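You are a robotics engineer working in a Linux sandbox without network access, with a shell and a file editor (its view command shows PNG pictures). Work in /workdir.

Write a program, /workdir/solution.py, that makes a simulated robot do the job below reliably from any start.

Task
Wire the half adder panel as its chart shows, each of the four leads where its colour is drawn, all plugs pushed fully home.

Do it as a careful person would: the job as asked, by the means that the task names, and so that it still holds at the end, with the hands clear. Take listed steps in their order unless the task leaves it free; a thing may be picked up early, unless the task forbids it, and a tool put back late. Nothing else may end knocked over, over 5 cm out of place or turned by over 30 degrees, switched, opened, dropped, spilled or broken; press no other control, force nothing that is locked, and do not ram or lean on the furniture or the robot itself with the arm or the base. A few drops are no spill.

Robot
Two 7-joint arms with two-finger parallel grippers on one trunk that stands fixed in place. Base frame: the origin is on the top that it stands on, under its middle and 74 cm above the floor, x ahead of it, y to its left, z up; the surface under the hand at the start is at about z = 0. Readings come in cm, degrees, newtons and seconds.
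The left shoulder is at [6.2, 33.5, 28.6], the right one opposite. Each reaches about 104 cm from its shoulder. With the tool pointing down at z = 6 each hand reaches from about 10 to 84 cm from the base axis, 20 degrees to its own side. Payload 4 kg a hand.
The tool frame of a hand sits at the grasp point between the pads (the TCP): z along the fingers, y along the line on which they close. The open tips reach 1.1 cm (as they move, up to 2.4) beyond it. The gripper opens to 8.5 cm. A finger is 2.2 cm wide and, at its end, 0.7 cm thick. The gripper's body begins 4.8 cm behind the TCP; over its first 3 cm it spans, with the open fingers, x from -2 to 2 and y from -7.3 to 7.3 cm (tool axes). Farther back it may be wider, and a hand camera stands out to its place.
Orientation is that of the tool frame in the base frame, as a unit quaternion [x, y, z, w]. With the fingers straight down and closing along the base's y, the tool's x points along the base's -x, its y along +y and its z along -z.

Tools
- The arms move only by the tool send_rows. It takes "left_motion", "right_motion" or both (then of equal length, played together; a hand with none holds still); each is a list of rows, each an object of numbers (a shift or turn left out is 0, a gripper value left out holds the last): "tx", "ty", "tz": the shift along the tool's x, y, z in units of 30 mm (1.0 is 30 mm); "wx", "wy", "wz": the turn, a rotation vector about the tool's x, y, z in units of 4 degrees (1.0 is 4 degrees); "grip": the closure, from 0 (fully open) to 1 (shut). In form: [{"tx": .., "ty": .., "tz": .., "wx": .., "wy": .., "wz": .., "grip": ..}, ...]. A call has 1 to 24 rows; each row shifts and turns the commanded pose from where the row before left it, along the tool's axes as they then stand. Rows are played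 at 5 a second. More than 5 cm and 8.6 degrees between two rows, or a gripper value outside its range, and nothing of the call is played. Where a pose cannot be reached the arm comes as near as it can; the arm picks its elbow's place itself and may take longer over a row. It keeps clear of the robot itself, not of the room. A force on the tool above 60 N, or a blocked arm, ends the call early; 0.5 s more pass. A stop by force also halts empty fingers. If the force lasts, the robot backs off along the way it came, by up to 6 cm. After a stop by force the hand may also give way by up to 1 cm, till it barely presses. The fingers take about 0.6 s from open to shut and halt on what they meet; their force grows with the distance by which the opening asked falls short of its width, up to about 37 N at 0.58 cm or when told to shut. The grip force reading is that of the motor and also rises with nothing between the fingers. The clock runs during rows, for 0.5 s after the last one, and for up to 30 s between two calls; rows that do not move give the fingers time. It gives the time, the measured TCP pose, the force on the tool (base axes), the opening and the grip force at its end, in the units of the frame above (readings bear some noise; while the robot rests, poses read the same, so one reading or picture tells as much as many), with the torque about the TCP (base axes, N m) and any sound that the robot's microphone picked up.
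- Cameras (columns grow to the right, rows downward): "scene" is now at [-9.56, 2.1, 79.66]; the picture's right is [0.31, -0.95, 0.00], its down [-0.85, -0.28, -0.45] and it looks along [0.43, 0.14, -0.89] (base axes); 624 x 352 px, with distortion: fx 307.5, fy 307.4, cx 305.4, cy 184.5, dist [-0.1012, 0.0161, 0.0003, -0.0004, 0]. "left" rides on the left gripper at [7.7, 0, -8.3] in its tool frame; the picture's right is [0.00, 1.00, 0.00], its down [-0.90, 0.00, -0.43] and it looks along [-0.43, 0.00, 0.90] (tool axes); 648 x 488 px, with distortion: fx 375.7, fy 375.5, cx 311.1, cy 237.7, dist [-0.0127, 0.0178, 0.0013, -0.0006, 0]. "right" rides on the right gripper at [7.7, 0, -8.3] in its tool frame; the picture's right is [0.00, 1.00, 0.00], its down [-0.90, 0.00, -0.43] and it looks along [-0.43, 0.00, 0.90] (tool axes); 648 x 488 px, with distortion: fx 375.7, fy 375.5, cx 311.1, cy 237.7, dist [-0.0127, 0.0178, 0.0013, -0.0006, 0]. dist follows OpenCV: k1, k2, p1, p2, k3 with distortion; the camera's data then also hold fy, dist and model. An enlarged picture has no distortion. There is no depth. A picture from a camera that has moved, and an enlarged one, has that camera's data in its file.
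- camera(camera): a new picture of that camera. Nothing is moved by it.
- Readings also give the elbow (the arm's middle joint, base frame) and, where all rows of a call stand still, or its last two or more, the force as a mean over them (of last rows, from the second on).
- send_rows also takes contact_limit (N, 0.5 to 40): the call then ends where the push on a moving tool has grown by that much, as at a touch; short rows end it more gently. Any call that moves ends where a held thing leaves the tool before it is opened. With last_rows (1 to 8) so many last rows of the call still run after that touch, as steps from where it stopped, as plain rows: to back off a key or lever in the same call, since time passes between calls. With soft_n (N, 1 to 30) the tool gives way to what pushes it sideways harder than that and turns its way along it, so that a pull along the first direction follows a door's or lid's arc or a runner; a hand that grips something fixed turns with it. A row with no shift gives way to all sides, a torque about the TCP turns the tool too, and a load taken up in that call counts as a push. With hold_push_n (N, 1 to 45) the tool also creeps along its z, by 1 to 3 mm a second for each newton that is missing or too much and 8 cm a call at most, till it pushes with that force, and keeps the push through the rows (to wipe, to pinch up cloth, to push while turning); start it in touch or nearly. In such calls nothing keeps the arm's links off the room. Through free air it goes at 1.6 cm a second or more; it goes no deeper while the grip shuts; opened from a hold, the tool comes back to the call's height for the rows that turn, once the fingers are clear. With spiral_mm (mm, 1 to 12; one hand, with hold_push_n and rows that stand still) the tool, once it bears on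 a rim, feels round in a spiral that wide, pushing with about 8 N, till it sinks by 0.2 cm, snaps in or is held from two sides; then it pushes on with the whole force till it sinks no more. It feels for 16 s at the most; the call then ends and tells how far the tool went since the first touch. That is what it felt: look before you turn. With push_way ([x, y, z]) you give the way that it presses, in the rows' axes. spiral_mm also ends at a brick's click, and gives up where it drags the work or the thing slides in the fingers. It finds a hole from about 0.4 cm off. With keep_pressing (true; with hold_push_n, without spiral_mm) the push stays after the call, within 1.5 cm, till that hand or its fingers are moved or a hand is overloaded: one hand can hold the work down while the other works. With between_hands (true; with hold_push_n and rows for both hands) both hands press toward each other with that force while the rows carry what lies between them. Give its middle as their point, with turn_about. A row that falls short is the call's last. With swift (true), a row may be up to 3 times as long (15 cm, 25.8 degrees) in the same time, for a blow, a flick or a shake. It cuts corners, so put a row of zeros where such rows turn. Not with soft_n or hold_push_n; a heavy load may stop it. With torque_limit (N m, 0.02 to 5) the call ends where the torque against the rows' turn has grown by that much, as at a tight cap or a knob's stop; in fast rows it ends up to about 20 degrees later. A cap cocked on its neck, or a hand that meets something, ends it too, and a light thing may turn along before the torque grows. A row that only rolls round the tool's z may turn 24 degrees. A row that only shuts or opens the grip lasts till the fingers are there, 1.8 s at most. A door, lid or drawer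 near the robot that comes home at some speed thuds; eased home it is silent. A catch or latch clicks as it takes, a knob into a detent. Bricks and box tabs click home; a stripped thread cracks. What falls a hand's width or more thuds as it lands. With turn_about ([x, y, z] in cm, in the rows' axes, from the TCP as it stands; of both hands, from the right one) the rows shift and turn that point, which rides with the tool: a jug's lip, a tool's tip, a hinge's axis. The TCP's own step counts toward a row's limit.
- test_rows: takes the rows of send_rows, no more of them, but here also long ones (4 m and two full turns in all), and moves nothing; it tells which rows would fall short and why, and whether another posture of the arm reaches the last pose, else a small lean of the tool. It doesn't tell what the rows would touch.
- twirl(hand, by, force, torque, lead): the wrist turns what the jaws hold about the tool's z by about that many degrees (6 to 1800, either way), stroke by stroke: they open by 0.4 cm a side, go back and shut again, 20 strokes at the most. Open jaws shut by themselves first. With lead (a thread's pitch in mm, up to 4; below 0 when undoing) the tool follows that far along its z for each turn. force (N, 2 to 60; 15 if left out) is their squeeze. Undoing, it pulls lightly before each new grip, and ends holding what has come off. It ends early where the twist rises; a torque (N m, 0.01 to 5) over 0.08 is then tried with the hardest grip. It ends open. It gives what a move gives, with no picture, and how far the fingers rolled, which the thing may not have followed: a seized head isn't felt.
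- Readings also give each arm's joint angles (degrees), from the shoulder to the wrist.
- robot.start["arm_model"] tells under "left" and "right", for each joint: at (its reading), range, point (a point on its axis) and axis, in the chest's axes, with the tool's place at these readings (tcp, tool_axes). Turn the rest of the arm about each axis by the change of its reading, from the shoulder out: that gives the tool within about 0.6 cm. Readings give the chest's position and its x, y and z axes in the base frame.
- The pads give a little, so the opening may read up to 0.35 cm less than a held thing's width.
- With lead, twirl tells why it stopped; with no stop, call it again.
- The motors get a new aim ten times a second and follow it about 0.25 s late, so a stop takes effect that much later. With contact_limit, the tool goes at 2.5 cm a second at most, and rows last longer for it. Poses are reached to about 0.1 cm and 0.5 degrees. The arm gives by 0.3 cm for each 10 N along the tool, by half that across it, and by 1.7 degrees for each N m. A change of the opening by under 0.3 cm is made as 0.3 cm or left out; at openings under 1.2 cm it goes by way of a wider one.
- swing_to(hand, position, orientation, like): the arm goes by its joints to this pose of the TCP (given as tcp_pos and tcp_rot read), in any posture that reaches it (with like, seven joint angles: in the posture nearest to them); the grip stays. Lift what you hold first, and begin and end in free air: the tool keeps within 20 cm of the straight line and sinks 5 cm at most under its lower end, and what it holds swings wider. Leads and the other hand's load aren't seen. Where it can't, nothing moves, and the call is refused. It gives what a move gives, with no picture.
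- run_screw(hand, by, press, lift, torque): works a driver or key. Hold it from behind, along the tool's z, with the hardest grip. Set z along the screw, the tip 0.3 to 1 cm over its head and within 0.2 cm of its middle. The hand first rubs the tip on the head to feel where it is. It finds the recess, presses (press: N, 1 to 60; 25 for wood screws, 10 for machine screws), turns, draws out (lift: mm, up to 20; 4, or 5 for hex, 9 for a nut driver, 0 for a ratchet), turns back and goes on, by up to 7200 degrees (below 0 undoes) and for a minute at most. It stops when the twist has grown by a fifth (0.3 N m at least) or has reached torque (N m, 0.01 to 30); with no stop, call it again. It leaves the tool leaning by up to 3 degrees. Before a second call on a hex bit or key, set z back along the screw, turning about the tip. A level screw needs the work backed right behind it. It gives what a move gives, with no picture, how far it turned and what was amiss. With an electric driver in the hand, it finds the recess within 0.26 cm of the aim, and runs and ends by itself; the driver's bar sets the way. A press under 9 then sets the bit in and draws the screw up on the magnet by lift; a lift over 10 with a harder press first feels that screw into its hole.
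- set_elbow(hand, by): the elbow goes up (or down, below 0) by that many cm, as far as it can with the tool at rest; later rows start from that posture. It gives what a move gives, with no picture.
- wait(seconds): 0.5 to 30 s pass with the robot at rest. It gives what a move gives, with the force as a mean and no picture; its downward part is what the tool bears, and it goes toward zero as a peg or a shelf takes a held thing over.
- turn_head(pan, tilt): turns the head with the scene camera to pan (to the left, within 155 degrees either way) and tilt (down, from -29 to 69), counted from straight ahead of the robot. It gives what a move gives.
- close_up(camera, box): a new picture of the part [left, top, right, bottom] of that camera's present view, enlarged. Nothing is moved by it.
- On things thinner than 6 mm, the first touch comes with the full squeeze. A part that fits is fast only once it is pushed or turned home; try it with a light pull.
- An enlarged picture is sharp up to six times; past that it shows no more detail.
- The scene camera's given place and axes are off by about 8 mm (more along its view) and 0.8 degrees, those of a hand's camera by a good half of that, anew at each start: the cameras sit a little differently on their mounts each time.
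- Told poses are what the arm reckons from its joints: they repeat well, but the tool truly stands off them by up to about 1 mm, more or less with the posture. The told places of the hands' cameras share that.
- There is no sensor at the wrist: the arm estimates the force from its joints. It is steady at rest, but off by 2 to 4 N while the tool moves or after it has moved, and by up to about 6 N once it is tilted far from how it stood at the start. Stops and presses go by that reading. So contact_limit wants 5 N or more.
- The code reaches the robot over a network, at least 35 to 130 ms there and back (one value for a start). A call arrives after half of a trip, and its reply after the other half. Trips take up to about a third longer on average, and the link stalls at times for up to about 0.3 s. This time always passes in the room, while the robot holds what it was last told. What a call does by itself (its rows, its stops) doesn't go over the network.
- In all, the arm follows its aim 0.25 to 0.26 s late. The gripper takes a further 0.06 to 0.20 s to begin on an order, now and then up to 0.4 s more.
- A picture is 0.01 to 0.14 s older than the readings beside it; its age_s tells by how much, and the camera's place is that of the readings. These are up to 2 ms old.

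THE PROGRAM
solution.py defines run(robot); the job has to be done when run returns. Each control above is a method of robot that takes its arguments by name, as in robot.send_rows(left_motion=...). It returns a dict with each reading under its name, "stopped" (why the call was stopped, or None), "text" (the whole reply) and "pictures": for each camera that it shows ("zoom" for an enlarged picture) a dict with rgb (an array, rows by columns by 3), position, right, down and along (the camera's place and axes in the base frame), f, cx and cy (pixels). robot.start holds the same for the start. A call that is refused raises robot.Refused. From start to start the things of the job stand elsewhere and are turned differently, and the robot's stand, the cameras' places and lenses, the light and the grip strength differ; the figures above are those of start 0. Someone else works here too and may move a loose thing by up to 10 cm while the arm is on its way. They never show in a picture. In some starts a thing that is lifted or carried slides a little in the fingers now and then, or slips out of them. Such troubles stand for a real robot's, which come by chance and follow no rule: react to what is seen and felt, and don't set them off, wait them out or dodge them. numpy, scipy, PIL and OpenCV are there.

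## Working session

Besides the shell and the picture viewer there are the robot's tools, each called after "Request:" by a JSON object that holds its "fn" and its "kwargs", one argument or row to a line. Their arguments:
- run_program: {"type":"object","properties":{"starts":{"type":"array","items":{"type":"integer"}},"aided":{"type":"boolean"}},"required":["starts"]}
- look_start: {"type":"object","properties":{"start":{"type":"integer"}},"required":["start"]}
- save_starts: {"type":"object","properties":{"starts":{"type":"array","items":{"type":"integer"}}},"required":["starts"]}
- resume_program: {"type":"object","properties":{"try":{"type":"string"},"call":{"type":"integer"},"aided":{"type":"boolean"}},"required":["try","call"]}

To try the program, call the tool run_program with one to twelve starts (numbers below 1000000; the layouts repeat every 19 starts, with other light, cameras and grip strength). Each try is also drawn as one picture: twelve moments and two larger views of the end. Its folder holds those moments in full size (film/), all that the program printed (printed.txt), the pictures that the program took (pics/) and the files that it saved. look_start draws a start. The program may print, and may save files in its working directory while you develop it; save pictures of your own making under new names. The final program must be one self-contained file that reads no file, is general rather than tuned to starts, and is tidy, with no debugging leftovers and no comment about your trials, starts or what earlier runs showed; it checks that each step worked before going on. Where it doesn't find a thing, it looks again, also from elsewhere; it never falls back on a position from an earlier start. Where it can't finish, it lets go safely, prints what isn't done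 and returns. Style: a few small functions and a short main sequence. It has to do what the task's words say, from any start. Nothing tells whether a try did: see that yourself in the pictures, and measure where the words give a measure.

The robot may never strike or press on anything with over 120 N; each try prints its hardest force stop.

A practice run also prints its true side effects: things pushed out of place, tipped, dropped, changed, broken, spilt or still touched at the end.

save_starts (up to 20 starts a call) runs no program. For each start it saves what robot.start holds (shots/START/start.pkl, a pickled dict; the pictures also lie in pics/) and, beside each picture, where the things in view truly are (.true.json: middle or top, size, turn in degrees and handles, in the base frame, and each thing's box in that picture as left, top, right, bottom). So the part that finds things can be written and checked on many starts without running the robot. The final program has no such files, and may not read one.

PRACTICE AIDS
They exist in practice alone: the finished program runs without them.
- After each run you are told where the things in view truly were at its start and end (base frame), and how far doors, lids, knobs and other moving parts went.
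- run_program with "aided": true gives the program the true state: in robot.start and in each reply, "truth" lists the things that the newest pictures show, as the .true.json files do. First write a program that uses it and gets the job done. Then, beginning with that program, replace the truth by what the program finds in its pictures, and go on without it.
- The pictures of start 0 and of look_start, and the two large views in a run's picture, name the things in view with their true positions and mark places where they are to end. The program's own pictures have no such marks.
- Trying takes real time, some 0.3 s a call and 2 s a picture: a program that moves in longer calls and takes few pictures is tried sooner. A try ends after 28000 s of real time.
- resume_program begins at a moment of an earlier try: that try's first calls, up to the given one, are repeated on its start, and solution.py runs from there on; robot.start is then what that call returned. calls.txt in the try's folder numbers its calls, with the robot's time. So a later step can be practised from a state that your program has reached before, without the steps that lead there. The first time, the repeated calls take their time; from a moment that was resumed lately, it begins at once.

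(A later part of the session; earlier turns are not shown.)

```bash
cd /workdir; cat src/3_task.py
```

```text
# ---------------------------------------------------------------- getting to know the bench

def viewpoint(point, distance, yaw, lean=0.0):
    """The tool's pose from which the camera sees a point clear of the fingers, leaning from straight above."""
    rotation = turn(UP, yaw) @ turn(EY, 191.5 + lean)
    return pose(point - rotation @ (CAMERA_AT + distance * turn(EY, -11.5) @ UP), rotation)


def scene_pictures(robot):
    yield robot.camera(camera="scene")["pictures"]["scene"]
    for pan, tilt in ((10, 55), (35, 60), (-10, 60), (20, 45)):
        robot.turn_head(pan=pan, tilt=tilt)
        yield robot.camera(camera="scene")["pictures"]["scene"]


def locate_panel(robot, arms):
    for picture in scene_pictures(robot):
        panel = find_panel(View(picture))
        if panel is not None:
            return panel
        for arm in arms:
            arm.shift(5 * UP - 2 * EX)
    raise Setback("the panel was not found")


def learn_wiring(robot, room):
    """Notes where the chart stands and gives the colour that it draws at each socket."""
    for picture in scene_pictures(robot):
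        panel = find_panel(View(picture))
        chart = panel is not None and read_chart(View(picture, white_of(View(picture), panel)), panel)
        if chart:
            room.chart = shifted(chart[0], -panel[:3, 3] * [1, 1, 0])
            return chart[1]
    raise Setback("the chart could not be read")


def calibrate(arm):
    """Finds how the hand's camera really sits, and the panel's exact place, from several sides."""
    room, views = arm.room, []
    for lean in (15, -15, 15, 0, -15):
        targets = [viewpoint(room.panel[:3, 3], 25, yaw, lean) for yaw in range(0, 360, 15)]
        arm.visit([[target] for target in targets if all(target[:3, 1] @ v.hand[:3, 1] < 0.6 for v in views[-2:])])
        views.append(arm.look(room.panel[:3, 3], 1.3))
        found = len(views) >= 3 and fit_mount(views, room.panel)
        if found:
            arm.mount, room.panel = found
            arm.white = white_of(views[-1], room.panel)
            return
    raise Setback(f"the {arm.side} camera could not make out the sockets")


def look_down(arms, spot):
    """Takes two views of a spot from above with the handier arm; gives that arm and where it took the first."""
    paths = [[viewpoint(spot + end * (2 * EX + EY), 42, yaw, lean) for end in (-2.5, 2.5)]
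             for yaw in (-105, -90, -75, 75, 90, 105) for lean in (-10, 0, 10)]
    arm = min(arms, key=lambda arm: arm.stances(paths)[1].min(initial=1e3) + SWITCH_COST * arm.parked)
    first, second = arm.visit(paths)
    arm.room.views = [arm.look()]
    arm.move(second)
    arm.room.views.append(arm.look())
    return arm, first


def survey(arms, spot, colour):
    """Notes all loose plugs round a spot, and gives the exact poses of those of one colour."""
    arm, first = look_down(arms, spot)
    room = arm.room
    seen = {name: [plug for plug in find_plugs(room.views, name) if room.is_loose(plug)] for name in HUES}
    middles = [place(plug, MIDDLE) for plug in seen[colour][:3]]
    close = [arm.look(middle, 5) for middle in middles]
    if middles:
        arm.move(first)
    seen[colour] = []
    for middle, view in zip(middles, close):
        views = [view, arm.look(middle, 5)]
        for rough in find_plugs(views, colour):
            if np.linalg.norm(place(rough, MIDDLE) - middle) < 1.8:
                plug, shares = fit_plug(views, colour, rough)
                if shares.min() > 0.4:
                    seen[colour].append(lying_pose(plug[:3, 3], plug[:3, 2]))
                    break
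    room.loose.update({name: plugs for name, plugs in seen.items() if plugs})
    return seen[colour]


def search(arms, colour):
    """The loose plugs of one colour, looked for first where that lead was last seen."""
    room = arms[0].room
    middle = room.panel[:3, 3] * [1, 1, 0]
    last = np.mean([plug[1, 3] - middle[1] for plug in room.loose[colour]] or [0])
    for x in (-6, 3):
        for y in sorted(LOOKOUTS, key=lambda y: abs(y - np.clip(1.5 * last, -19, 16))):
            plugs = survey(arms, middle + [x, y, 0], colour)
            if plugs:
                return plugs
    raise Setback(f"no loose {colour} plug was found")


# ---------------------------------------------------------------- taking a plug and laying it down

def grasp(tilt, flipped=False, roll=0.0, depth=0.5):
    """The tool's pose in the plug's frame, leaning from square to the plug toward its cord.

    The fingertips reach past the plug's axis by depth.
    """
    rotation = turn(EY, tilt - 90) @ turn(UP, 180 * flipped)
    tip = FINGER_TIP @ rotation.T
    return pose(rotation=turn(UP, roll)) @ pose([-depth - tip[:, 0].min(), 0, -1.37 - tip[:, 2].mean()], rotation)


def way_down(low):
    return [shifted(low, share * max(HOVER - low[2, 3], 8) * UP) for share in (1, 0.6, 0.25, 0)]


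def pick_paths(plug, holds):
    """Two ways to the plug for each hold; they begin a little aside, where the camera gets a second view."""
    paths = [way_down(plug @ hold) for hold in holds]
    return [[path[0] @ pose([-3.5, side, -3.0])] + path for path in paths for side in (-3, 3)]


def socket_paths(socket, hold):
    """Ways into a socket from every side, each ending with the open hand drawn back."""
    homes = [pose(socket, turn(UP, side) @ PIN_DOWN) @ hold for side in range(0, 360, 15)]
    return [way_down(home) + [home @ pose([0, 0, -4])] for home in homes]


def rolls(plug):
    """From which sides a plug may be taken: from above if it lies, from all round if it stands."""
    return range(0, 360, 30) if abs(plug[2, 2]) > 0.6 else [0]


def plan_pick(arms, plugs, socket):
    """The best arm, plug, holds and stances from which the plug can go straight on into the socket, or None."""
    plans = []
    for arm in arms:
        for tilt, penalty in ((45, 0), (50, 10), (40, 25)):
            ends, end_costs, _ = arm.stances(socket_paths(socket, grasp(tilt)))
            for plug in plugs if len(ends) else []:
                holds = [grasp(tilt, roll=roll) for roll in rolls(plug)]
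                goals, costs, indices = arm.stances(pick_paths(plug, holds), plug)
                costs = 3 * (costs + (end_costs + effort(goals[:, None], ends)).min(1))
                total = (costs + effort(arm.q, goals)).min(initial=np.inf) / 3 + penalty + SWITCH_COST * arm.parked
                plans.append((total, arm, plug, holds, (goals, costs, indices)))
        if not arm.parked and min([plan[0] for plan in plans], default=np.inf) < 2 * SWITCH_COST:
            break
    return best_of(plans)


def plan_rescue(arms, plugs):
    """Like plan_pick, but with any hold that will lift one of the plugs."""
    plans = []
    for arm in arms:
        for plug in plugs:
            holds = [grasp(tilt, flipped, roll, 0.3) for tilt in (30, 15, 0, -15, -30, -45) for flipped in (False, True)
                     for roll in {*rolls(plug), -15, 15}]
            goals, costs, indices = arm.stances(pick_paths(plug, holds), plug)
            costs = costs + 200 * np.abs([hold[0, 1] for hold in holds])[indices // 2]
            total = (costs + effort(arm.q, goals) / 3).min(initial=np.inf) + SWITCH_COST * arm.parked
            plans.append((total, arm, plug, holds, (goals, 3 * costs, indices)))
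    return best_of(plans)


def best_of(plans):
    plans = [plan for plan in plans if plan[0] < np.inf]
    return min(plans, key=lambda plan: plan[0])[1:] if plans else None


def pick(colour, arm, plug, holds, stances):
    """Takes a plug and lifts it; the arm then knows its hold, which is the tool's pose in the plug's frame."""
    arm.other.park()
    hold = holds[arm.travel(*stances) // 2]
    arm.room.loose[colour] = [other for other in arm.room.loose[colour] if other is not plug]
    views = [arm.look(place(plug, MIDDLE), 2.5)]
    for stage in (0, 2):
        if arm.move(way_down(plug @ hold)[stage], **({"contact_limit": 12} if stage else {})):
            raise Setback("something is in the way above the plug")
        views.append(arm.look(place(plug, MIDDLE), 2.2))
        seen, shares = fit_plug(views, colour, plug, (0.3, 0.5, 0.5, 8, 5))
        if shares[1:].min() < 0.4 or np.linalg.norm(seen[:3, 2] - plug[:3, 2]) > 0.25:
            raise Setback(f"the {colour} plug is not where it was seen")
        plug = seen
    if arm.move(plug @ hold, 0.3, contact_limit=8):
        arm.shift(0.1 * UP)
    for _ in range(2):
        held = np.linalg.inv(arm.tcp) @ plug
        if np.linalg.norm(np.linalg.inv(held)[:3, 3] - hold[:3, 3]) < 0.5 and holding(arm.grip(1.0)):
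            break
        arm.grip(JAWS_OPEN)
        arm.shift(0.3 * UP)
    else:
        raise Setback("the fingers did not close on the plug alone")
    arm.hold = np.linalg.inv(pose(held[:3, 3] * [1, 0, 1], axes_of(unit(held[:3, 2] * [1, 0, 1]), held[1, 1] * EY)))
    if arm.move(way_down(arm.tcp)[0], contact_limit=20) or not holding(arm.reading("gripper_width")):
        raise Setback("the plug did not come up with the hand")


def holding(width):
    return 1.05 < width < 1.45


def lay_down(arms, arm, colour):
    """Lays the held plug on a bare part of the table from where it is easy to take."""
    room, anchor = arm.room, arm.room.anchor(colour)
    spots = room.panel[:3, 3] * [1, 1, 0] + np.mgrid[-22:5:3, -28:25:3, 0.6:1].T.reshape(-1, 3)
    plugs = [lying_pose(spot, pin) for spot in spots for pin in turn(UP, [180, 150, 210, 115, 245]) @ EX]
    plugs.sort(key=lambda plug: np.linalg.norm(plug[:2, 3] - arm.tcp[:2, 3]))
    paths = []
    for plug in plugs:
        patch = place(plug, np.mgrid[-0.3:0, -2:2.1:0.25, -4:1.6:0.25].T.reshape(-1, 3))
        near = anchor is None or np.linalg.norm(plug[:3, 3] - anchor) < CORD_REACH - 3
        if near and len(paths) < 8 and room.distance(patch + UP, room.rods()).min() > 1.2 and room.is_bare(patch):
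            costs = [each.stances(pick_paths(plug, [grasp(45)]))[1].min(initial=np.inf) for each in arms]
            if min(costs) < 50:
                paths.append(way_down(plug @ arm.hold))
    low = arm.visit(paths, anchor)[-1]
    arm.move(shifted(low, 0.1 * UP), contact_limit=8)
    withdraw(arm)


def withdraw(arm):
    """Lets go and draws the hand back and up."""
    arm.hold = None
    arm.grip(JAWS_EASED)
    if arm.tcp[2, 3] < HOVER - 2:
        arm.move(arm.tcp @ pose([0, 0, -4]), contact_limit=12)
        arm.shift((HOVER + 1 - arm.tcp[2, 3]) * UP)
    arm.grip(JAWS_OPEN)


# ---------------------------------------------------------------- plugging in

def check_hold(arm, colour):
    """Looks how the plug sits between the fingers now; gives the view."""
    plug = arm.tcp @ np.linalg.inv(arm.hold)
    view = arm.look(place(plug, [0, 0, -0.7]), 2.2)
    plug, shares = fit_plug([view], colour, plug, (0.03, 0.1, 0.5, 2, 2))
    if shares.min() < 0.3 or not holding(arm.reading("gripper_width")):
        raise Setback("the plug has slipped")
    arm.hold = np.linalg.inv(plug) @ arm.tcp
    return view


def sight_socket(views, guess):
    """The point nearest to the lines of sight to a socket, drawn gently toward the guess."""
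    weights, pulls = 0.02 * np.eye(3), 0.02 * guess
    for view in views:
        middle = socket_middle(view, guess)
        if middle is not None:
            ray = unit(middle - view.eye)
            across = np.eye(3) - np.outer(ray, ray)
            weights, pulls = weights + across, pulls + across @ middle
    return np.linalg.solve(weights, pulls)


def enter(arm, colour, seat):
    """Brings the pin's tip into a socket; gives the plug's pose when home, as seen from close by."""
    def tip_at(height):
        return shifted(seat, (PIN + height) * UP) @ arm.hold

    views = [arm.look(seat[:3, 3], 3)]
    check_hold(arm, colour)
    arm.move(tip_at(1.0), contact_limit=12)
    seat = pose(sight_socket(views + [check_hold(arm, colour)], seat[:3, 3]), seat[:3, :3])
    for _ in range(4):
        arm.move(tip_at(0.3))
        arm.move(tip_at(0.2))
        arm.move(tip_at(-0.55), 0.07, contact_limit=11)
        eye = check_hold(arm, colour).eye
        plug = arm.tcp @ np.linalg.inv(arm.hold)
        tip = place(plug, [0, 0, PIN])
        if tip[2] < seat[2, 3] - 0.22:
            return seat
        # The tip bears on the panel, so its line of sight tells where it really is.
        touch = eye + (tip - eye) * (seat[2, 3] - eye[2]) / (tip[2] - eye[2])
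        arm.hold = np.linalg.inv(shifted(plug, touch - tip)) @ arm.tcp
        arm.shift(0.6 * UP)
    raise Setback("the pin did not find the socket")


def bear(arm, force, zero):
    """Presses straight down, or eases off, till the plug bears that force."""
    for _ in range(10):
        missing = force - (arm.reading("contact_force")[2] - zero)
        if abs(missing) < 2.5:
            break
        arm.shift(-missing / STIFFNESS * UP, 0.15)


def push_home(arm, colour, seat, zero):
    """Pushes a plug that stands in its socket and lets go, till it is seen to sit on the panel."""
    for force in (24, 29, 34):
        arm.grip(1.0) if arm.hold is None else None
        bear(arm, force, zero)
        bear(arm, 0, zero)
        arm.hold = None
        arm.grip(JAWS_EASED)
        plug, shares = fit_plug([arm.look(place(seat, MIDDLE), 2.2)], colour, seat, (0.02, 0.1, 0.5, 2, 1))
        if shares.min() > 0.4 and plug[2, 3] - seat[2, 3] < 0.06:
            return
        arm.move(plug @ grasp(45))
    raise Setback("the plug does not go home")


def plug_in(arms, colour, index):
    """Finds a loose plug of this colour, lays it handier if need be, and pushes it home in that socket."""
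    room = arms[0].room
    for _ in range(3):
        plugs = search(arms, colour)
        arms = sorted(arms, key=lambda arm: arm.parked)
        plan = plan_pick(arms, plugs, room.socket(index))
        if plan:
            break
        plan = plan_rescue(arms, plugs)
        if not plan:
            raise Setback(f"no hand can get at a {colour} plug")
        pick(colour, *plan)
        lay_down(arms, plan[0], colour)
    else:
        raise Setback(f"no {colour} plug lies so that it can be plugged in")
    arm = plan[0]
    pick(colour, *plan)
    home = arm.visit(socket_paths(room.socket(index), arm.hold), room.anchor(colour))[3]
    zero = arm.reading("contact_force")[2]
    seat = enter(arm, colour, home @ np.linalg.inv(arm.hold))
    push_home(arm, colour, seat, zero)
    room.seated[index] = colour
    withdraw(arm)


def recover(arms, colour):
    """After a setback: lays down what a hand still holds and takes the hands up."""
    for arm in arms:
        if arm.hold is not None and holding(arm.reading("gripper_width")):
            arm.move(way_down(arm.tcp)[0], contact_limit=25) if arm.tcp[2, 3] < HOVER - 2 else None
            lay_down(arms, arm, colour)
        elif not arm.parked:
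            withdraw(arm)


def inspect(arms):
    """Looks the panel over and forgets every plug that is no longer home."""
    room = arms[0].room
    arm, first = look_down(arms, room.panel[:3, 3])
    views = [arm.look(room.panel[:3, 3], 3)]
    arm.move(first)
    views.append(arm.look(room.panel[:3, 3], 3))
    for index, colour in list(room.seated.items()):
        plug, shares = fit_plug(views, colour, pose(room.socket(index), PIN_DOWN), (0.1, 0.1, 0.5, 1, 1))


# ---------------------------------------------------------------- the job

def run(robot):
    readings, room = dict(robot.start), Room(None)
    arms = [Arm(robot, side, readings, room) for side in ("left", "right")]
    arms[0].other, arms[1].other = arms[1], arms[0]
    room.panel = locate_panel(robot, arms)
    for arm in arms:
        arm.grip(JAWS_OPEN)
        arm.park()
    wiring = learn_wiring(robot, room)
    for arm in arms:
        calibrate(arm)
    for index in ORDER:
        for _ in range(3):
            try:
                plug_in(arms, wiring[index], index)
                break
            except Setback as setback:
                print(f"{SOCKET_NAMES[index]}: {setback}")
                recover(arms, wiring[index])
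    inspect(arms)
    for arm in arms:
        arm.park()
```

```bash
cd /workdir; cat dev/hooks.py; cat dev/lib.py; cat dev/u2.py; cat dev/u3.py; ls -la runs/009*| head -80
```

```text
# ================================================================ development hooks
import pickle, time, os
np.set_printoptions(precision=2, suppress=True, linewidth=200)
DEV = dict(n=0, truth=None, clock=0, t0=time.time())
def log(*a): print('[%5.0f|%4.0f]' % (DEV['clock'], time.time() - DEV['t0']), *a, flush=True)
def desc(p):
    a = p[:3, 2]; return f"c={place(p,[0,0,-1.1])} yaw={(np.degrees(np.arctan2(a[1],a[0]))+90+180)%360-180:.1f} tilt={np.degrees(np.arccos(np.clip(-a[2],-1,1))):.1f}"
def truth_near(colour, p=None):
    T = [t for t in (DEV['truth'] or []) if t['name'] == colour + ' banana plug']
    if p is not None: T = sorted(T, key=lambda t: np.linalg.norm(t['centre'] - place(p, [0, 0, -1.1])))[:1]
    return ' TRUE ' + '; '.join(f"{t['centre']} {t['yaw']} {t['tilt']}" for t in T) if T else ''
_call = Arm.call
def call(self, control, **k):
    r = _call(self, control, **k)
    DEV['clock'] = self.readings.get('clock', 0)
    if r.get('truth') is not None: DEV['truth'] = r['truth']
    if r.get('stopped'): log('  STOP', self.side, control, r['stopped'][:150])
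    if control == 'swing_to':
        d = np.abs(self.q - k['like']).max()
        if d > 8: log('  swing off', np.array(k['like']), self.q)
    for line in r.get('text', '').split('\n'):
        if 'out of reach' in line or 'sound' in line or 'heard' in line: log('  TEXT', line[:200], r.get('heard'))
    return r
Arm.call = call
_look = Arm.look
def look(self, at=None, zoom=3.0):
    DEV['room'] = self.room; v = _look(self, at, zoom); DEV['n'] += 1; v.name = 'v%03d' % DEV['n']
    pic = dict(v.picture); pic.pop('rgb')
    cv2.imwrite(v.name + '.png', v.picture['rgb'][..., ::-1])
    pickle.dump(dict(pic=pic, white=self.white, hand=self.tcp, mount=self.mount, truth=DEV['truth'], panel=self.room.panel,
                     chart=self.room.chart, seated=dict(self.room.seated), side=self.side), open(v.name + '.pkl', 'wb'))
    return v
Arm.look = look
_travel = Arm.travel
def travel(self, goals, costs, indices, anchor=None):
    i = _travel(self, goals, costs, indices, anchor); log(' travel', self.side, 'n', len(goals), 'i', i, 'q', self.q.round(), 'tcp', self.tcp[:3, 3].round(1)); return i
Arm.travel = travel
_grip = Arm.grip
def grip(self, c):
    w = _grip(self, c)
    if c > 0.9: log(' grip', w, self.reading('gripper_force'), 'F', self.reading('contact_force'), 'tcp', self.tcp[:3, 3])
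    return w
Arm.grip = grip
DEPTH = [0]
_fit_plug = fit_plug
def fit_plug(views, colour, guess, *a, **k):
    p, s = _fit_plug(views, colour, guess, *a, **k)
    if not DEPTH[0]:
        d = np.linalg.inv(guess) @ p
        log(' fit', [v.name for v in views], np.array(s), desc(p), 'd', d[:3, 3], Rotation.from_matrix(d[:3, :3]).as_rotvec(degrees=True)[:2].round(1), truth_near(colour, p))
    return p, s
_find_plugs = find_plugs
def find_plugs(views, colour):
    DEPTH[0] += 1
    try: f = _find_plugs(views, colour)
    finally: DEPTH[0] -= 1
    g = [p for p in f if DEV['room'].is_loose(p)]
    if g and views[0].focal[0] < 400: log(' find', views[0].name, colour, [desc(p) for p in g], truth_near(colour))
    return f
find_plugs = find_plugs
def traced(name, show=lambda r: '', before=None):
    f = globals()[name]
    def g(*a, **k):
        if before: log(name, before(*a, **k))
        r = f(*a, **k)
        if show: log(' ' + name + ' ->', show(r))
        return r
    globals()[name] = g
traced('locate_panel', lambda r: r[:3, 3])
traced('learn_wiring', lambda r: r)
traced('fit_mount', lambda r: r and (r[0][:3, 3], Rotation.from_matrix(r[0][:3, :3]).as_rotvec(degrees=True), r[1][:3, 3], np.degrees(r[1][1, 0]).round(2)))
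traced('white_of', lambda r: r)
traced('plug_in', None, lambda arms, c, i: f'======== {c} {i}')
traced('plan_pick', lambda r: r and (r[0].side, desc(r[1])))
traced('plan_rescue', lambda r: r and (r[0].side, desc(r[1])))
traced('lay_down', None, lambda *a: '')
traced('sight_socket', lambda r: r)
_bear = bear
def bear(arm, force, zero):
    _bear(arm, force, zero); log(' bear', force, 'F', arm.reading('contact_force'), 'tcp', arm.tcp[:3, 3]) if force else None
import glob, pickle, json, time, sys
exec(''.join(open(f).read() for f in sorted(glob.glob('/workdir/src/*.py'))))
np.set_printoptions(precision=2, suppress=True, linewidth=180)
def hand_of(s, h): return pose(s[h + '_tcp_pos'], Rotation.from_quat(s[h + '_tcp_rot']).as_matrix())
def draw(view, plugs, zoom=1, gamma=0.7):
    im = (255 * np.clip(view.picture['rgb'] / 255, 0, 1) ** gamma).astype(np.uint8)
    im = cv2.resize(im, None, fx=zoom, fy=zoom, interpolation=cv2.INTER_CUBIC)
    px = lambda P: ((view.pixels(P) + 0.5) * zoom - 0.5)
    for p in plugs:
        h = cv2.convexHull(px(place(p, BODY)).astype(np.float32))
        cv2.polylines(im, [(h * 16).astype(np.int32)], True, (0, 255, 255), 1, cv2.LINE_AA, 4)
        a, b = (px(place(p, [[0, 0, 0], [0, 0, PIN]])) * 16).astype(int)
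        cv2.line(im, tuple(a), tuple(b), (255, 0, 255), 1, cv2.LINE_AA, 4)
    return im
def sheet(ims, cols, name='/workdir/pics/m.png'):
    h, w = max(i.shape[0] for i in ims), max(i.shape[1] for i in ims)
    W = np.zeros((h * -(-len(ims) // cols), w * cols, 3), np.uint8)
    for k, i in enumerate(ims): W[h * (k // cols):h * (k // cols) + i.shape[0], w * (k % cols):w * (k % cols) + i.shape[1]] = i
    cv2.imwrite(name, W[..., ::-1])
def desc(p):
    a = p[:3, 2]; return f"c={place(p,[0,0,-1.1])} yaw={(np.degrees(np.arctan2(a[1],a[0]))+90+180)%360-180:.1f} tilt={np.degrees(np.arccos(-a[2])):.1f}"
def load(run, n):
    d = glob.glob(f'/workdir/runs/{run}*')[0] + '/v%03d' % n
    m = pickle.load(open(d + '.pkl', 'rb')); pic = dict(m['pic'], rgb=cv2.imread(d + '.png')[..., ::-1].copy())
    v = View(pic, m['white'], m['hand'], m['mount']); v.meta = m; v.name = 'v%03d' % n
    return v
def truths(v, colour): return [t for t in (v.meta['truth'] or []) if t['name'] == colour + ' banana plug']
def truth_pose(t):
    a=np.radians(t['yaw']-90); ph=np.radians(t['tilt']); pin=np.array([np.cos(a)*np.sin(ph),np.sin(a)*np.sin(ph),-np.cos(ph)])
    return lying_pose(np.array(t['centre'])+1.1*pin,pin)
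exec(open('/workdir/dev/lib.py').read())
class Fake:
    def __init__(s, st): s.start=st
def truth_pose(t):
    a=np.radians(t['yaw']-90); ph=np.radians(t['tilt']); pin=np.array([np.cos(a)*np.sin(ph),np.sin(a)*np.sin(ph),-np.cos(ph)])
    return lying_pose(np.array(t['centre'])+1.1*pin,pin)
def setup(s):
    st=pickle.load(open(f'/workdir/shots/{s}/start.pkl','rb'))
    T={}
    for f in glob.glob(f'/workdir/shots/{s}/pics/*.true.json'):
        for t in json.load(open(f))['things']: T[(t['name'],tuple(t['centre']))]=t
    T=list(T.values())
    p=find_panel(View(st['pictures']['scene']))
    core=[t for t in T if t['name']=='iron core'][0]['centre']
    p=pose([p[0,3],core[1]+42,3.4])
    room=Room(p,(1,1,1)); ch=[t for t in T if 'chart' in t['name']][0]
    R=turn(UP,ch['yaw']+90); room.chart=pose(np.array(ch['centre'])*[1,1,0]-R@[9.65,0,0]-p[:3,3]*[1,1,0],R)
    for t in T:
        if 'plug' in t['name']: room.loose[t['name'].split()[0]].append(truth_pose(t))
    rd=dict(st); arms=[Arm(Fake(st),h,rd,room) for h in ('left','right')]
    arms[0].other,arms[1].other=arms[1],arms[0]
    return room,arms
def grasp(tilt, flipped=False, roll=0):
    R=turn(EY,tilt-90)@turn(UP,180*flipped)
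    tip=FINGER_TIP@R.T
    return pose(rotation=turn(UP,roll))@pose([-0.5-tip[:,0].min(),0,-1.37-tip[:,2].mean()],R)
if __name__=='__main__':
  for s in range(19):
    room,arms=setup(s); t=time.time(); out=[]
    for c,ps in room.loose.items():
        for p in ps:
            r=''
            for a in arms:
                for th in (38,45,52):
                    low=p@grasp(th); q,cost=a.stances([shifted(low,h*UP) for h in (11,7,3.5,0)],p)
                    r+='-' if not len(q) else str(min(9,int(cost.min()/20)))
                r+=' '
            out.append(f'{c[0]}({p[0,3]:.0f},{p[1,3]-room.panel[1,3]:.0f}) {r}')
    print(s,'|'.join(out),'%.1f'%(time.time()-t))
src=open('/workdir/dev/u2.py').read().split("def grasp")[0].replace("Room(p,(1,1,1))","Room(p)")
exec(src)
for s in range(19):
    room,arms=setup(s); t=time.time(); rd=arms[0].readings; N=[0]
    def fake(self, control, **k):
        if control=='swing_to':
            N[0]+=1
            q=np.array(k['like']); rd[self.side+'_joint angles']=q; rd[self.side+'_tcp_pos']=k['position']; rd[self.side+'_tcp_rot']=k['orientation']
        return {'stopped':None}
    Arm.call=fake
    def n(): r=N[0]; N[0]=0; return r
    out=[]
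    ch=room.chart; room.chart=None
    for a in arms: a.park(); out.append(n())
    room.chart=ch
    for a in arms:
      hands=[]
      for lean in (15,-15,15):
        targets = [viewpoint(room.panel[:3, 3], 25, yaw, lean) for yaw in range(0, 360, 15)]
        hands.append(a.visit([[t] for t in targets if all(t[:3, 1] @ v[:3, 1] < 0.6 for v in hands[-2:])])[0]); out.append(n())
    wiring='red yellow blue green red blue yellow green'.split()
    for index in (4, 0, 1, 5, 2, 6, 7, 3):
        c=wiring[index]
        if not room.loose[c]: out.append('none'); continue
        spot=room.panel[:3,3]*[1,1,0]+[-6,-19 if c in('red','green') else 16,0]
        paths = [[viewpoint(spot + end * EX, 42, yaw, lean) for end in (-4.5, 4.5)] for yaw in (-105, -90, -75, 75, 90, 105) for lean in (-10, 0, 10)]
        arm = min(arms, key=lambda arm: arm.stances(paths)[1].min(initial=1e3) + SWITCH_COST * arm.parked)
        try:
            arm.visit(paths); o=f'{index}:{arm.side[0]}{n()}'
            plan=plan_pick(arms,room.loose[c],room.socket(index))
            if plan is None: out.append(o+' NOPLAN'); room.seated[index]=c; continue
            arm,plug,holds,st=plan; arm.other.park(); i=arm.travel(*st); o+=f' {arm.side[0]}{n()}'
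            room.loose[c]=[p for p in room.loose[c] if p is not plug]
            home=arm.visit(socket_paths(room.socket(index),holds[i//2]))[3]; f=home@np.linalg.inv(holds[i//2])
            o+=f' {n()}@{np.degrees(np.arctan2(f[1,0],f[0,0])):.0f}'; room.seated[index]=c; out.append(o)
        except Setback as e: out.append(f'{index} {e}')
    print(s,out,'%.0f'%(time.time()-t))
runs/009_start3:
total 10064
drwxr-xr-x  4 agent agent    4096 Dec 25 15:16 .
drwxr-xr-x 12 agent agent    4096 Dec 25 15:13 ..
-rw-r--r--  1 agent agent    1593 Jan  1  1970 calls.txt
drwxr-xr-x  2 agent agent    4096 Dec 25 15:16 film
-rw-r--r--  1 agent agent 1298902 Jan  1  1970 film.png
drwxr-xr-x  2 agent agent    4096 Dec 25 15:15 pics
-rw-r--r--  1 agent agent    5751 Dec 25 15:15 printed.txt
-rw-r--r--  1 agent agent   52109 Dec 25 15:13 solution.py
-rw-r--r--  1 agent agent    3598 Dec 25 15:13 v001.pkl
-rw-r--r--  1 agent agent  395315 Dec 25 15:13 v001.png
-rw-r--r--  1 agent agent    3229 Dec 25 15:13 v002.pkl
-rw-r--r--  1 agent agent  417467 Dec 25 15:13 v002.png
-rw-r--r--  1 agent agent    3229 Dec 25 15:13 v003.pkl
-rw-r--r--  1 agent agent  394991 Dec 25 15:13 v003.png
-rw-r--r--  1 agent agent    3599 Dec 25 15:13 v004.pkl
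-rw-r--r--  1 agent agent  436679 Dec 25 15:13 v004.png
-rw-r--r--  1 agent agent    3230 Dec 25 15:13 v005.pkl
-rw-r--r--  1 agent agent  433559 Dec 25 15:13 v005.png
-rw-r--r--  1 agent agent    3599 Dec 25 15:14 v006.pkl
-rw-r--r--  1 agent agent  432388 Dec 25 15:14 v006.png
-rw-r--r--  1 agent agent    3331 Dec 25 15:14 v007.pkl
-rw-r--r--  1 agent agent  423491 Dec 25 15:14 v007.png
-rw-r--r--  1 agent agent    3338 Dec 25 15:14 v008.pkl
-rw-r--r--  1 agent agent  434525 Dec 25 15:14 v008.png
-rw-r--r--  1 agent agent    3230 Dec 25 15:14 v009.pkl
-rw-r--r--  1 agent agent  364731 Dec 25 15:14 v009.png
-rw-r--r--  1 agent agent    3230 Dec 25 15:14 v010.pkl
-rw-r--r--  1 agent agent  363182 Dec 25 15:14 v010.png
-rw-r--r--  1 agent agent    3223 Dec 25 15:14 v011.pkl
-rw-r--r--  1 agent agent  357337 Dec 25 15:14 v011.png
-rw-r--r--  1 agent agent    3223 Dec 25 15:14 v012.pkl
-rw-r--r--  1 agent agent  351391 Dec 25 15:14 v012.png
-rw-r--r--  1 agent agent    3599 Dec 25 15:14 v013.pkl
-rw-r--r--  1 agent agent  361394 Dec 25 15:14 v013.png
-rw-r--r--  1 agent agent    3599 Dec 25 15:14 v014.pkl
-rw-r--r--  1 agent agent  369034 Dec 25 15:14 v014.png
-rw-r--r--  1 agent agent    3599 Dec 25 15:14 v015.pkl
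-rw-r--r--  1 agent agent  370556 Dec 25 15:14 v015.png
-rw-r--r--  1 agent agent    3599 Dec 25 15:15 v016.pkl
-rw-r--r--  1 agent agent  371247 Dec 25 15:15 v016.png
-rw-r--r--  1 agent agent    3599 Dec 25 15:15 v017.pkl
-rw-r--r--  1 agent agent  420740 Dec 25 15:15 v017.png
-rw-r--r--  1 agent agent    3599 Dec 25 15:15 v018.pkl
-rw-r--r--  1 agent agent  420763 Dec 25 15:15 v018.png
-rw-r--r--  1 agent agent    3599 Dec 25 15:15 v019.pkl
-rw-r--r--  1 agent agent  417979 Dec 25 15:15 v019.png
-rw-r--r--  1 agent agent    3599 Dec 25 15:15 v020.pkl
-rw-r--r--  1 agent agent  414986 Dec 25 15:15 v020.png
-rw-r--r--  1 agent agent    3599 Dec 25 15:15 v021.pkl
-rw-r--r--  1 agent agent  416633 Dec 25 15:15 v021.png
-rw-r--r--  1 agent agent    3599 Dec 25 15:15 v022.pkl
-rw-r--r--  1 agent agent  415269 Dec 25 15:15 v022.png

runs/009_start6:
total 64384
drwxr-xr-x  4 agent agent   12288 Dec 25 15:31 .
drwxr-xr-x 12 agent agent    4096 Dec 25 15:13 ..
-rw-r--r--  1 agent agent   14378 Jan  1  1970 calls.txt
drwxr-xr-x  2 agent agent    4096 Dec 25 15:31 film
-rw-r--r--  1 agent agent 1256829 Jan  1  1970 film.png
drwxr-xr-x  2 agent agent   16384 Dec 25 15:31 pics
-rw-r--r--  1 agent agent   33990 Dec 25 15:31 printed.txt
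-rw-r--r--  1 agent agent   52109 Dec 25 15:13 solution.py
-rw-r--r--  1 agent agent    3598 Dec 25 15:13 v001.pkl
-rw-r--r--  1 agent agent  406946 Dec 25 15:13 v001.png
-rw-r--r--  1 agent agent    3229 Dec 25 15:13 v002.pkl
-rw-r--r--  1 agent agent  427428 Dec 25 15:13 v002.png
-rw-r--r--  1 agent agent    3229 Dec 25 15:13 v003.pkl
-rw-r--r--  1 agent agent  436467 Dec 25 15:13 v003.png
-rw-r--r--  1 agent agent    3599 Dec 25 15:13 v004.pkl
-rw-r--r--  1 agent agent  419948 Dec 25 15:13 v004.png
-rw-r--r--  1 agent agent    3230 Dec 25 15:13 v005.pkl
-rw-r--r--  1 agent agent  410807 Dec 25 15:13 v005.png
-rw-r--r--  1 agent agent    3599 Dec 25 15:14 v006.pkl
-rw-r--r--  1 agent agent  436811 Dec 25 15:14 v006.png
-rw-r--r--  1 agent agent    3331 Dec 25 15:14 v007.pkl
-rw-r--r--  1 agent agent  418950 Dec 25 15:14 v007.png
-rw-r--r--  1 agent agent    3338 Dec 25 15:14 v008.pkl
```

```bash
cd /workdir; cat runs/009_start3/printed.txt | cut -c1-260; echo; cat runs/009_start8/printed.txt | cut -c1-260; ls -la runs/009_start8 | head -20
```

```text
[    0|   2]  locate_panel -> [31.97 14.16  3.4 ]
[   10|   9]  travel left n 317 i 2 q [  12.  -14.    1.   68.   10.   72. -130.] tcp [46.  30.2 70. ]
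[   15|  13]  travel right n 574 i 2 q [-21. -13.   2.  68. -19.  74. 139.] tcp [ 46.  -39.6  70. ]
[   15|  14]  white_of -> [1.01 1.   0.89]
[   15|  15]  learn_wiring -> ['red', 'yellow', 'blue', 'green', 'red', 'blue', 'yellow', 'green']
[   22|  19]  travel left n 650 i 18 q [  58.   35.    0.   91.   14.   77. -154.] tcp [32.   4.5 16.6]
[   29|  25]  travel left n 522 i 14 q [ 32.  10.  -4. 118.  -3.  54. -64.] tcp [30.5 13.3 19.8]
[   43|  34]  travel left n 263 i 5 q [ -8.  17.  -1. 124. -30.  54. 133.] tcp [34.4 23.5 16.7]
[   43|  37]  fit_mount -> (array([ 0.2 , -0.25, -0.22]), array([ 0.2 , -0.1 , -0.32]), array([32.55, 12.93,  3.35]), np.float64(0.17))
[   43|  37]  white_of -> [1.   1.   0.91]
[   49|  40]  travel left n 283 i 11 q [ -1. -14.  -8.  68.   5.  72. 143.] tcp [46.  28.9 70.1]
[   54|  43]  travel right n 724 i 20 q [ 31.  32.  -4.  98. -32.  52. 106.] tcp [37.4  4.6 16.6]
[   56|  46]  travel right n 874 i 0 q [ 58.  35.  -4.  78.   6.  65. 117.] tcp [34.2 13.  19.7]
[   65|  53]  travel right n 364 i 12 q [ 61.  14.   1. 128.  -3.  11.   3.] tcp [27.7  4.6 16.7]
[   65|  56]  fit_mount -> (array([-0.15,  0.05,  0.79]), array([-0.4 ,  0.29,  0.07]), array([32.43, 12.89,  3.28]), np.float64(0.19))
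[   65|  56]  white_of -> [1.03 1.   0.88]
[   65|  56] plug_in ======== red 4
[   70|  60]  travel right n 446 i 2 q [ 63.  -8.  -2. 118.  -5.  49.  13.] tcp [18.4 -0.6 30.8]
[   72|  63]  find v007 red ['c=[16.2   2.48  0.64] yaw=-75.0 tilt=90.6', 'c=[16.43 -1.28  1.33] yaw=-64.9 tilt=45.9']  TRUE [16.2, 2.7, 0.6] -79.0 90; [17.0, -1.2, 0.6] -79.0 90
[   72|  63]  find v007 yellow ['c=[15.67 20.92  0.61] yaw=-96.7 tilt=90.0', 'c=[16.04 24.87  0.59] yaw=-96.8 tilt=88.9']  TRUE [16.3, 25.1, 0.6] -98.0 90; [15.8, 21.2, 0.6] -98.0 90
[   72|  64]  find v007 green ['c=[24.77 -7.4   1.87] yaw=-82.6 tilt=127.8', 'c=[ 26.45 -10.49   2.98] yaw=-88.7 tilt=137.7']  TRUE [24.6, -7.9, 0.6] -66.0 90; [26.2, -11.6, 0.6] -66.0 90
[   75|  69]  fit ['v009', 'v011'] [0.93 0.92] c=[16.14  2.54  0.55] yaw=-78.4 tilt=88.9 d [-0.12  0.03 -0.41] [-0.9 -2.4]  TRUE [16.2, 2.7, 0.6] -79.0 90
[   75|  71]  fit ['v010', 'v012'] [0.44 0.74] c=[16.95 -1.33  0.99] yaw=-75.1 tilt=61.3 d [-0.2   0.12 -0.42] [-12.4  14.6]  TRUE [17.0, -1.2, 0.6] -79.0 90
[   75|  72]  plan_pick -> ('right', 'c=[16.95 -1.33  0.99] yaw=-75.1 tilt=61.3')
[   87|  81]  travel right n 68 i 1 q [ 56.  29.  -4. 100. -10.  63. 142.] tcp [21.   2.9 15.6]
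[   88|  83]  fit ['v013', 'v014'] [0.86 0.69] c=[16.98 -1.26  0.85] yaw=-76.9 tilt=63.8 d [-0.1   0.09  0.03] [-1.6  2.5]  TRUE [17.0, -1.2, 0.6] -79.0 90
[   92|  87]  fit ['v013', 'v014', 'v015'] [0.72 0.89 0.88] c=[16.88 -1.29  0.71] yaw=-78.4 tilt=66.2 d [-0.04  0.02  0.16] [-1.4  2.3]  TRUE [17.0, -1.2, 0.6] -79.0 90
[   97|  91]  grip 1.24 41.0 F [2.7 0.5 0.6] tcp [17.89 -1.11  3.23]
[  109| 109]  travel right n 475 i 11 q [80. 42.  0. 97. 54. 60. 49.] tcp [36.   9.2 14.3]
[  109| 111]  fit ['v017'] [0.54] c=[37.86  8.67 12.54] yaw=-30.1 tilt=0.9 d [ 0.   -0.03 -0.12] [0.7 0.1]  TRUE [37.9, 8.7, 12.4] -107.0 24
[  112| 117]  fit ['v018'] [0.49] c=[37.84  8.69  6.67] yaw=-166.1 tilt=0.4 d [0.   0.02 0.05] [-0.2  0.1]  TRUE [37.9, 8.7, 6.5] -107.0 24
[  112| 118]  sight_socket -> [37.92  8.7   3.32]
[  118| 125]  fit ['v019'] [0.5] c=[37.98  8.7   5.87] yaw=141.1 tilt=1.5 d [ 0.   -0.03 -0.08] [-0.9  0.1]  TRUE [38.0, 8.8, 5.7] -107.0 25
[  123| 133]  fit ['v020'] [0.53] c=[38.04  8.76  5.73] yaw=141.5 tilt=0.8 d [ 0.   -0.02  0.01] [-0.5  0.1]  TRUE [37.9, 8.9, 5.6] -107.0 28
[  128| 140]  fit ['v021'] [0.51] c=[38.01  8.77  5.73] yaw=160.9 tilt=0.6 d [0.   0.03 0.02] [-0.6  0.1]  TRUE [38.1, 8.8, 5.6] -106.0 29
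[  134| 147]  fit ['v022'] [0.54] c=[37.94  8.75  5.76] yaw=63.0 tilt=0.2 d [0.   0.01 0.05] [0.3 0. ]  TRUE [38.3, 8.7, 5.6] -107.0 30
XOR upper: the pin did not find the socket
[  139| 152] lay_down 
Traceback (most recent call last):
  File "solution.py", line 1012, in run
    plug_in(arms, wiring[index], index)
    ~~~~~~~^^^^^^^^^^^^^^^^^^^^^^^^^^^^
  File "solution.py", line 1086, in g
    r = f(*a, **k)
  File "solution.py", line 969, in plug_in
    seat = enter(arm, colour, home @ np.linalg.inv(arm.hold))
  File "solution.py", line 922, in enter
    raise Setback("the pin did not find the socket")
<run_path>.Setback: the pin did not find the socket

During handling of the above exception, another exception occurred:

Traceback (most recent call last):
  File "solution.py", line 1016, in run
    recover(arms, wiring[index])
    ~~~~~~~^^^^^^^^^^^^^^^^^^^^^
  File "solution.py", line 980, in recover
    lay_down(arms, arm, colour)
    ~~~~~~~~^^^^^^^^^^^^^^^^^^^
  File "solution.py", line 1086, in g
    r = f(*a, **k)
  File "solution.py", line 860, in lay_down
    low = arm.visit(paths, anchor)[-1]
          ~~~~~~~~~^^^^^^^^^^^^^^^
  File "solution.py", line 598, in visit
    return paths[self.travel(*self.stances(paths), anchor)]
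                 ~~~~~~~~~~~^^^^^^^^^^^^^^^^^^^^^^^^^^^^^^
  File "solution.py", line 1057, in travel
    i = _travel(self, goals, costs, indices, anchor); log(' travel', self.side, 'n', len(goals), 'i', i, 'q', self.q.round(), 'tcp', self.tcp[:3, 3].round(1)); return i
  File "solution.py", line 585, in travel
    raise Setback(f"the {self.side} arm has no clear way")
<run_path>.Setback: the right arm has no clear way

[    0|   2]  locate_panel -> [22.99 13.62  3.4 ]
[    6|   7]  travel left n 305 i 2 q [  12.  -14.    0.   68.   10.   72. -130.] tcp [46.  29.7 70.1]
[   12|  12]  travel right n 574 i 2 q [-22. -13.   2.  68. -19.  74. 140.] tcp [ 46.  -39.7  70.1]
[   12|  14]  white_of -> [1.09 1.   0.84]
[   12|  15]  learn_wiring -> ['red', 'yellow', 'blue', 'green', 'red', 'blue', 'yellow', 'green']
[   19|  18]  travel left n 603 i 17 q [  75.   29.    0.  104.   14.   72. -157.] tcp [20.5  4.2 16.7]
[   26|  24]  travel left n 377 i 13 q [ 47.   2.  -1. 128.  -4.  52. -61.] tcp [21.3 13.2 19.8]
[   41|  33]  travel left n 279 i 4 q [ -3.  14.  -1. 129. -27.  55. 141.] tcp [27.8 22.  16.7]
[   41|  35]  fit_mount -> None
[   44|  37]  travel left n 271 i 0 q [ 31.  15.  -3. 115.  -7.  60. 150.] tcp [28.9 13.6 18.8]
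[   44|  39]  fit_mount -> None
[   56|  46]  travel left n 287 i 0 q [ 48.   2.  -0. 127.   1.  54.  11.] tcp [22.1 15.1 19.8]
[   56|  48]  fit_mount -> None
Traceback (most recent call last):
  File "solution.py", line 1008, in run
    calibrate(arm)
    ~~~~~~~~~^^^^^
  File "solution.py", line 694, in calibrate
    raise Setback(f"the {arm.side} camera could not make out the sockets")
<run_path>.Setback: the left camera could not make out the sockets
total 3512
drwxr-xr-x  4 agent agent    4096 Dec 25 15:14 .
drwxr-xr-x 12 agent agent    4096 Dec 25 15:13 ..
-rw-r--r--  1 agent agent     535 Jan  1  1970 calls.txt
drwxr-xr-x  2 agent agent    4096 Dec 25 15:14 film
-rw-r--r--  1 agent agent 1175662 Jan  1  1970 film.png
drwxr-xr-x  2 agent agent    4096 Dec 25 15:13 pics
-rw-r--r--  1 agent agent    1497 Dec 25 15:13 printed.txt
-rw-r--r--  1 agent agent   52109 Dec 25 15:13 solution.py
-rw-r--r--  1 agent agent    3598 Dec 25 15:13 v001.pkl
-rw-r--r--  1 agent agent  454871 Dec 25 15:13 v001.png
-rw-r--r--  1 agent agent    3229 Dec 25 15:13 v002.pkl
-rw-r--r--  1 agent agent  468704 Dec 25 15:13 v002.png
-rw-r--r--  1 agent agent    3229 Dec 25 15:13 v003.pkl
-rw-r--r--  1 agent agent  458137 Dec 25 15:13 v003.png
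-rw-r--r--  1 agent agent    3229 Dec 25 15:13 v004.pkl
-rw-r--r--  1 agent agent  462481 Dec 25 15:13 v004.png
-rw-r--r--  1 agent agent    3229 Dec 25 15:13 v005.pkl
-rw-r--r--  1 agent agent  465624 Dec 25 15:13 v005.png
```

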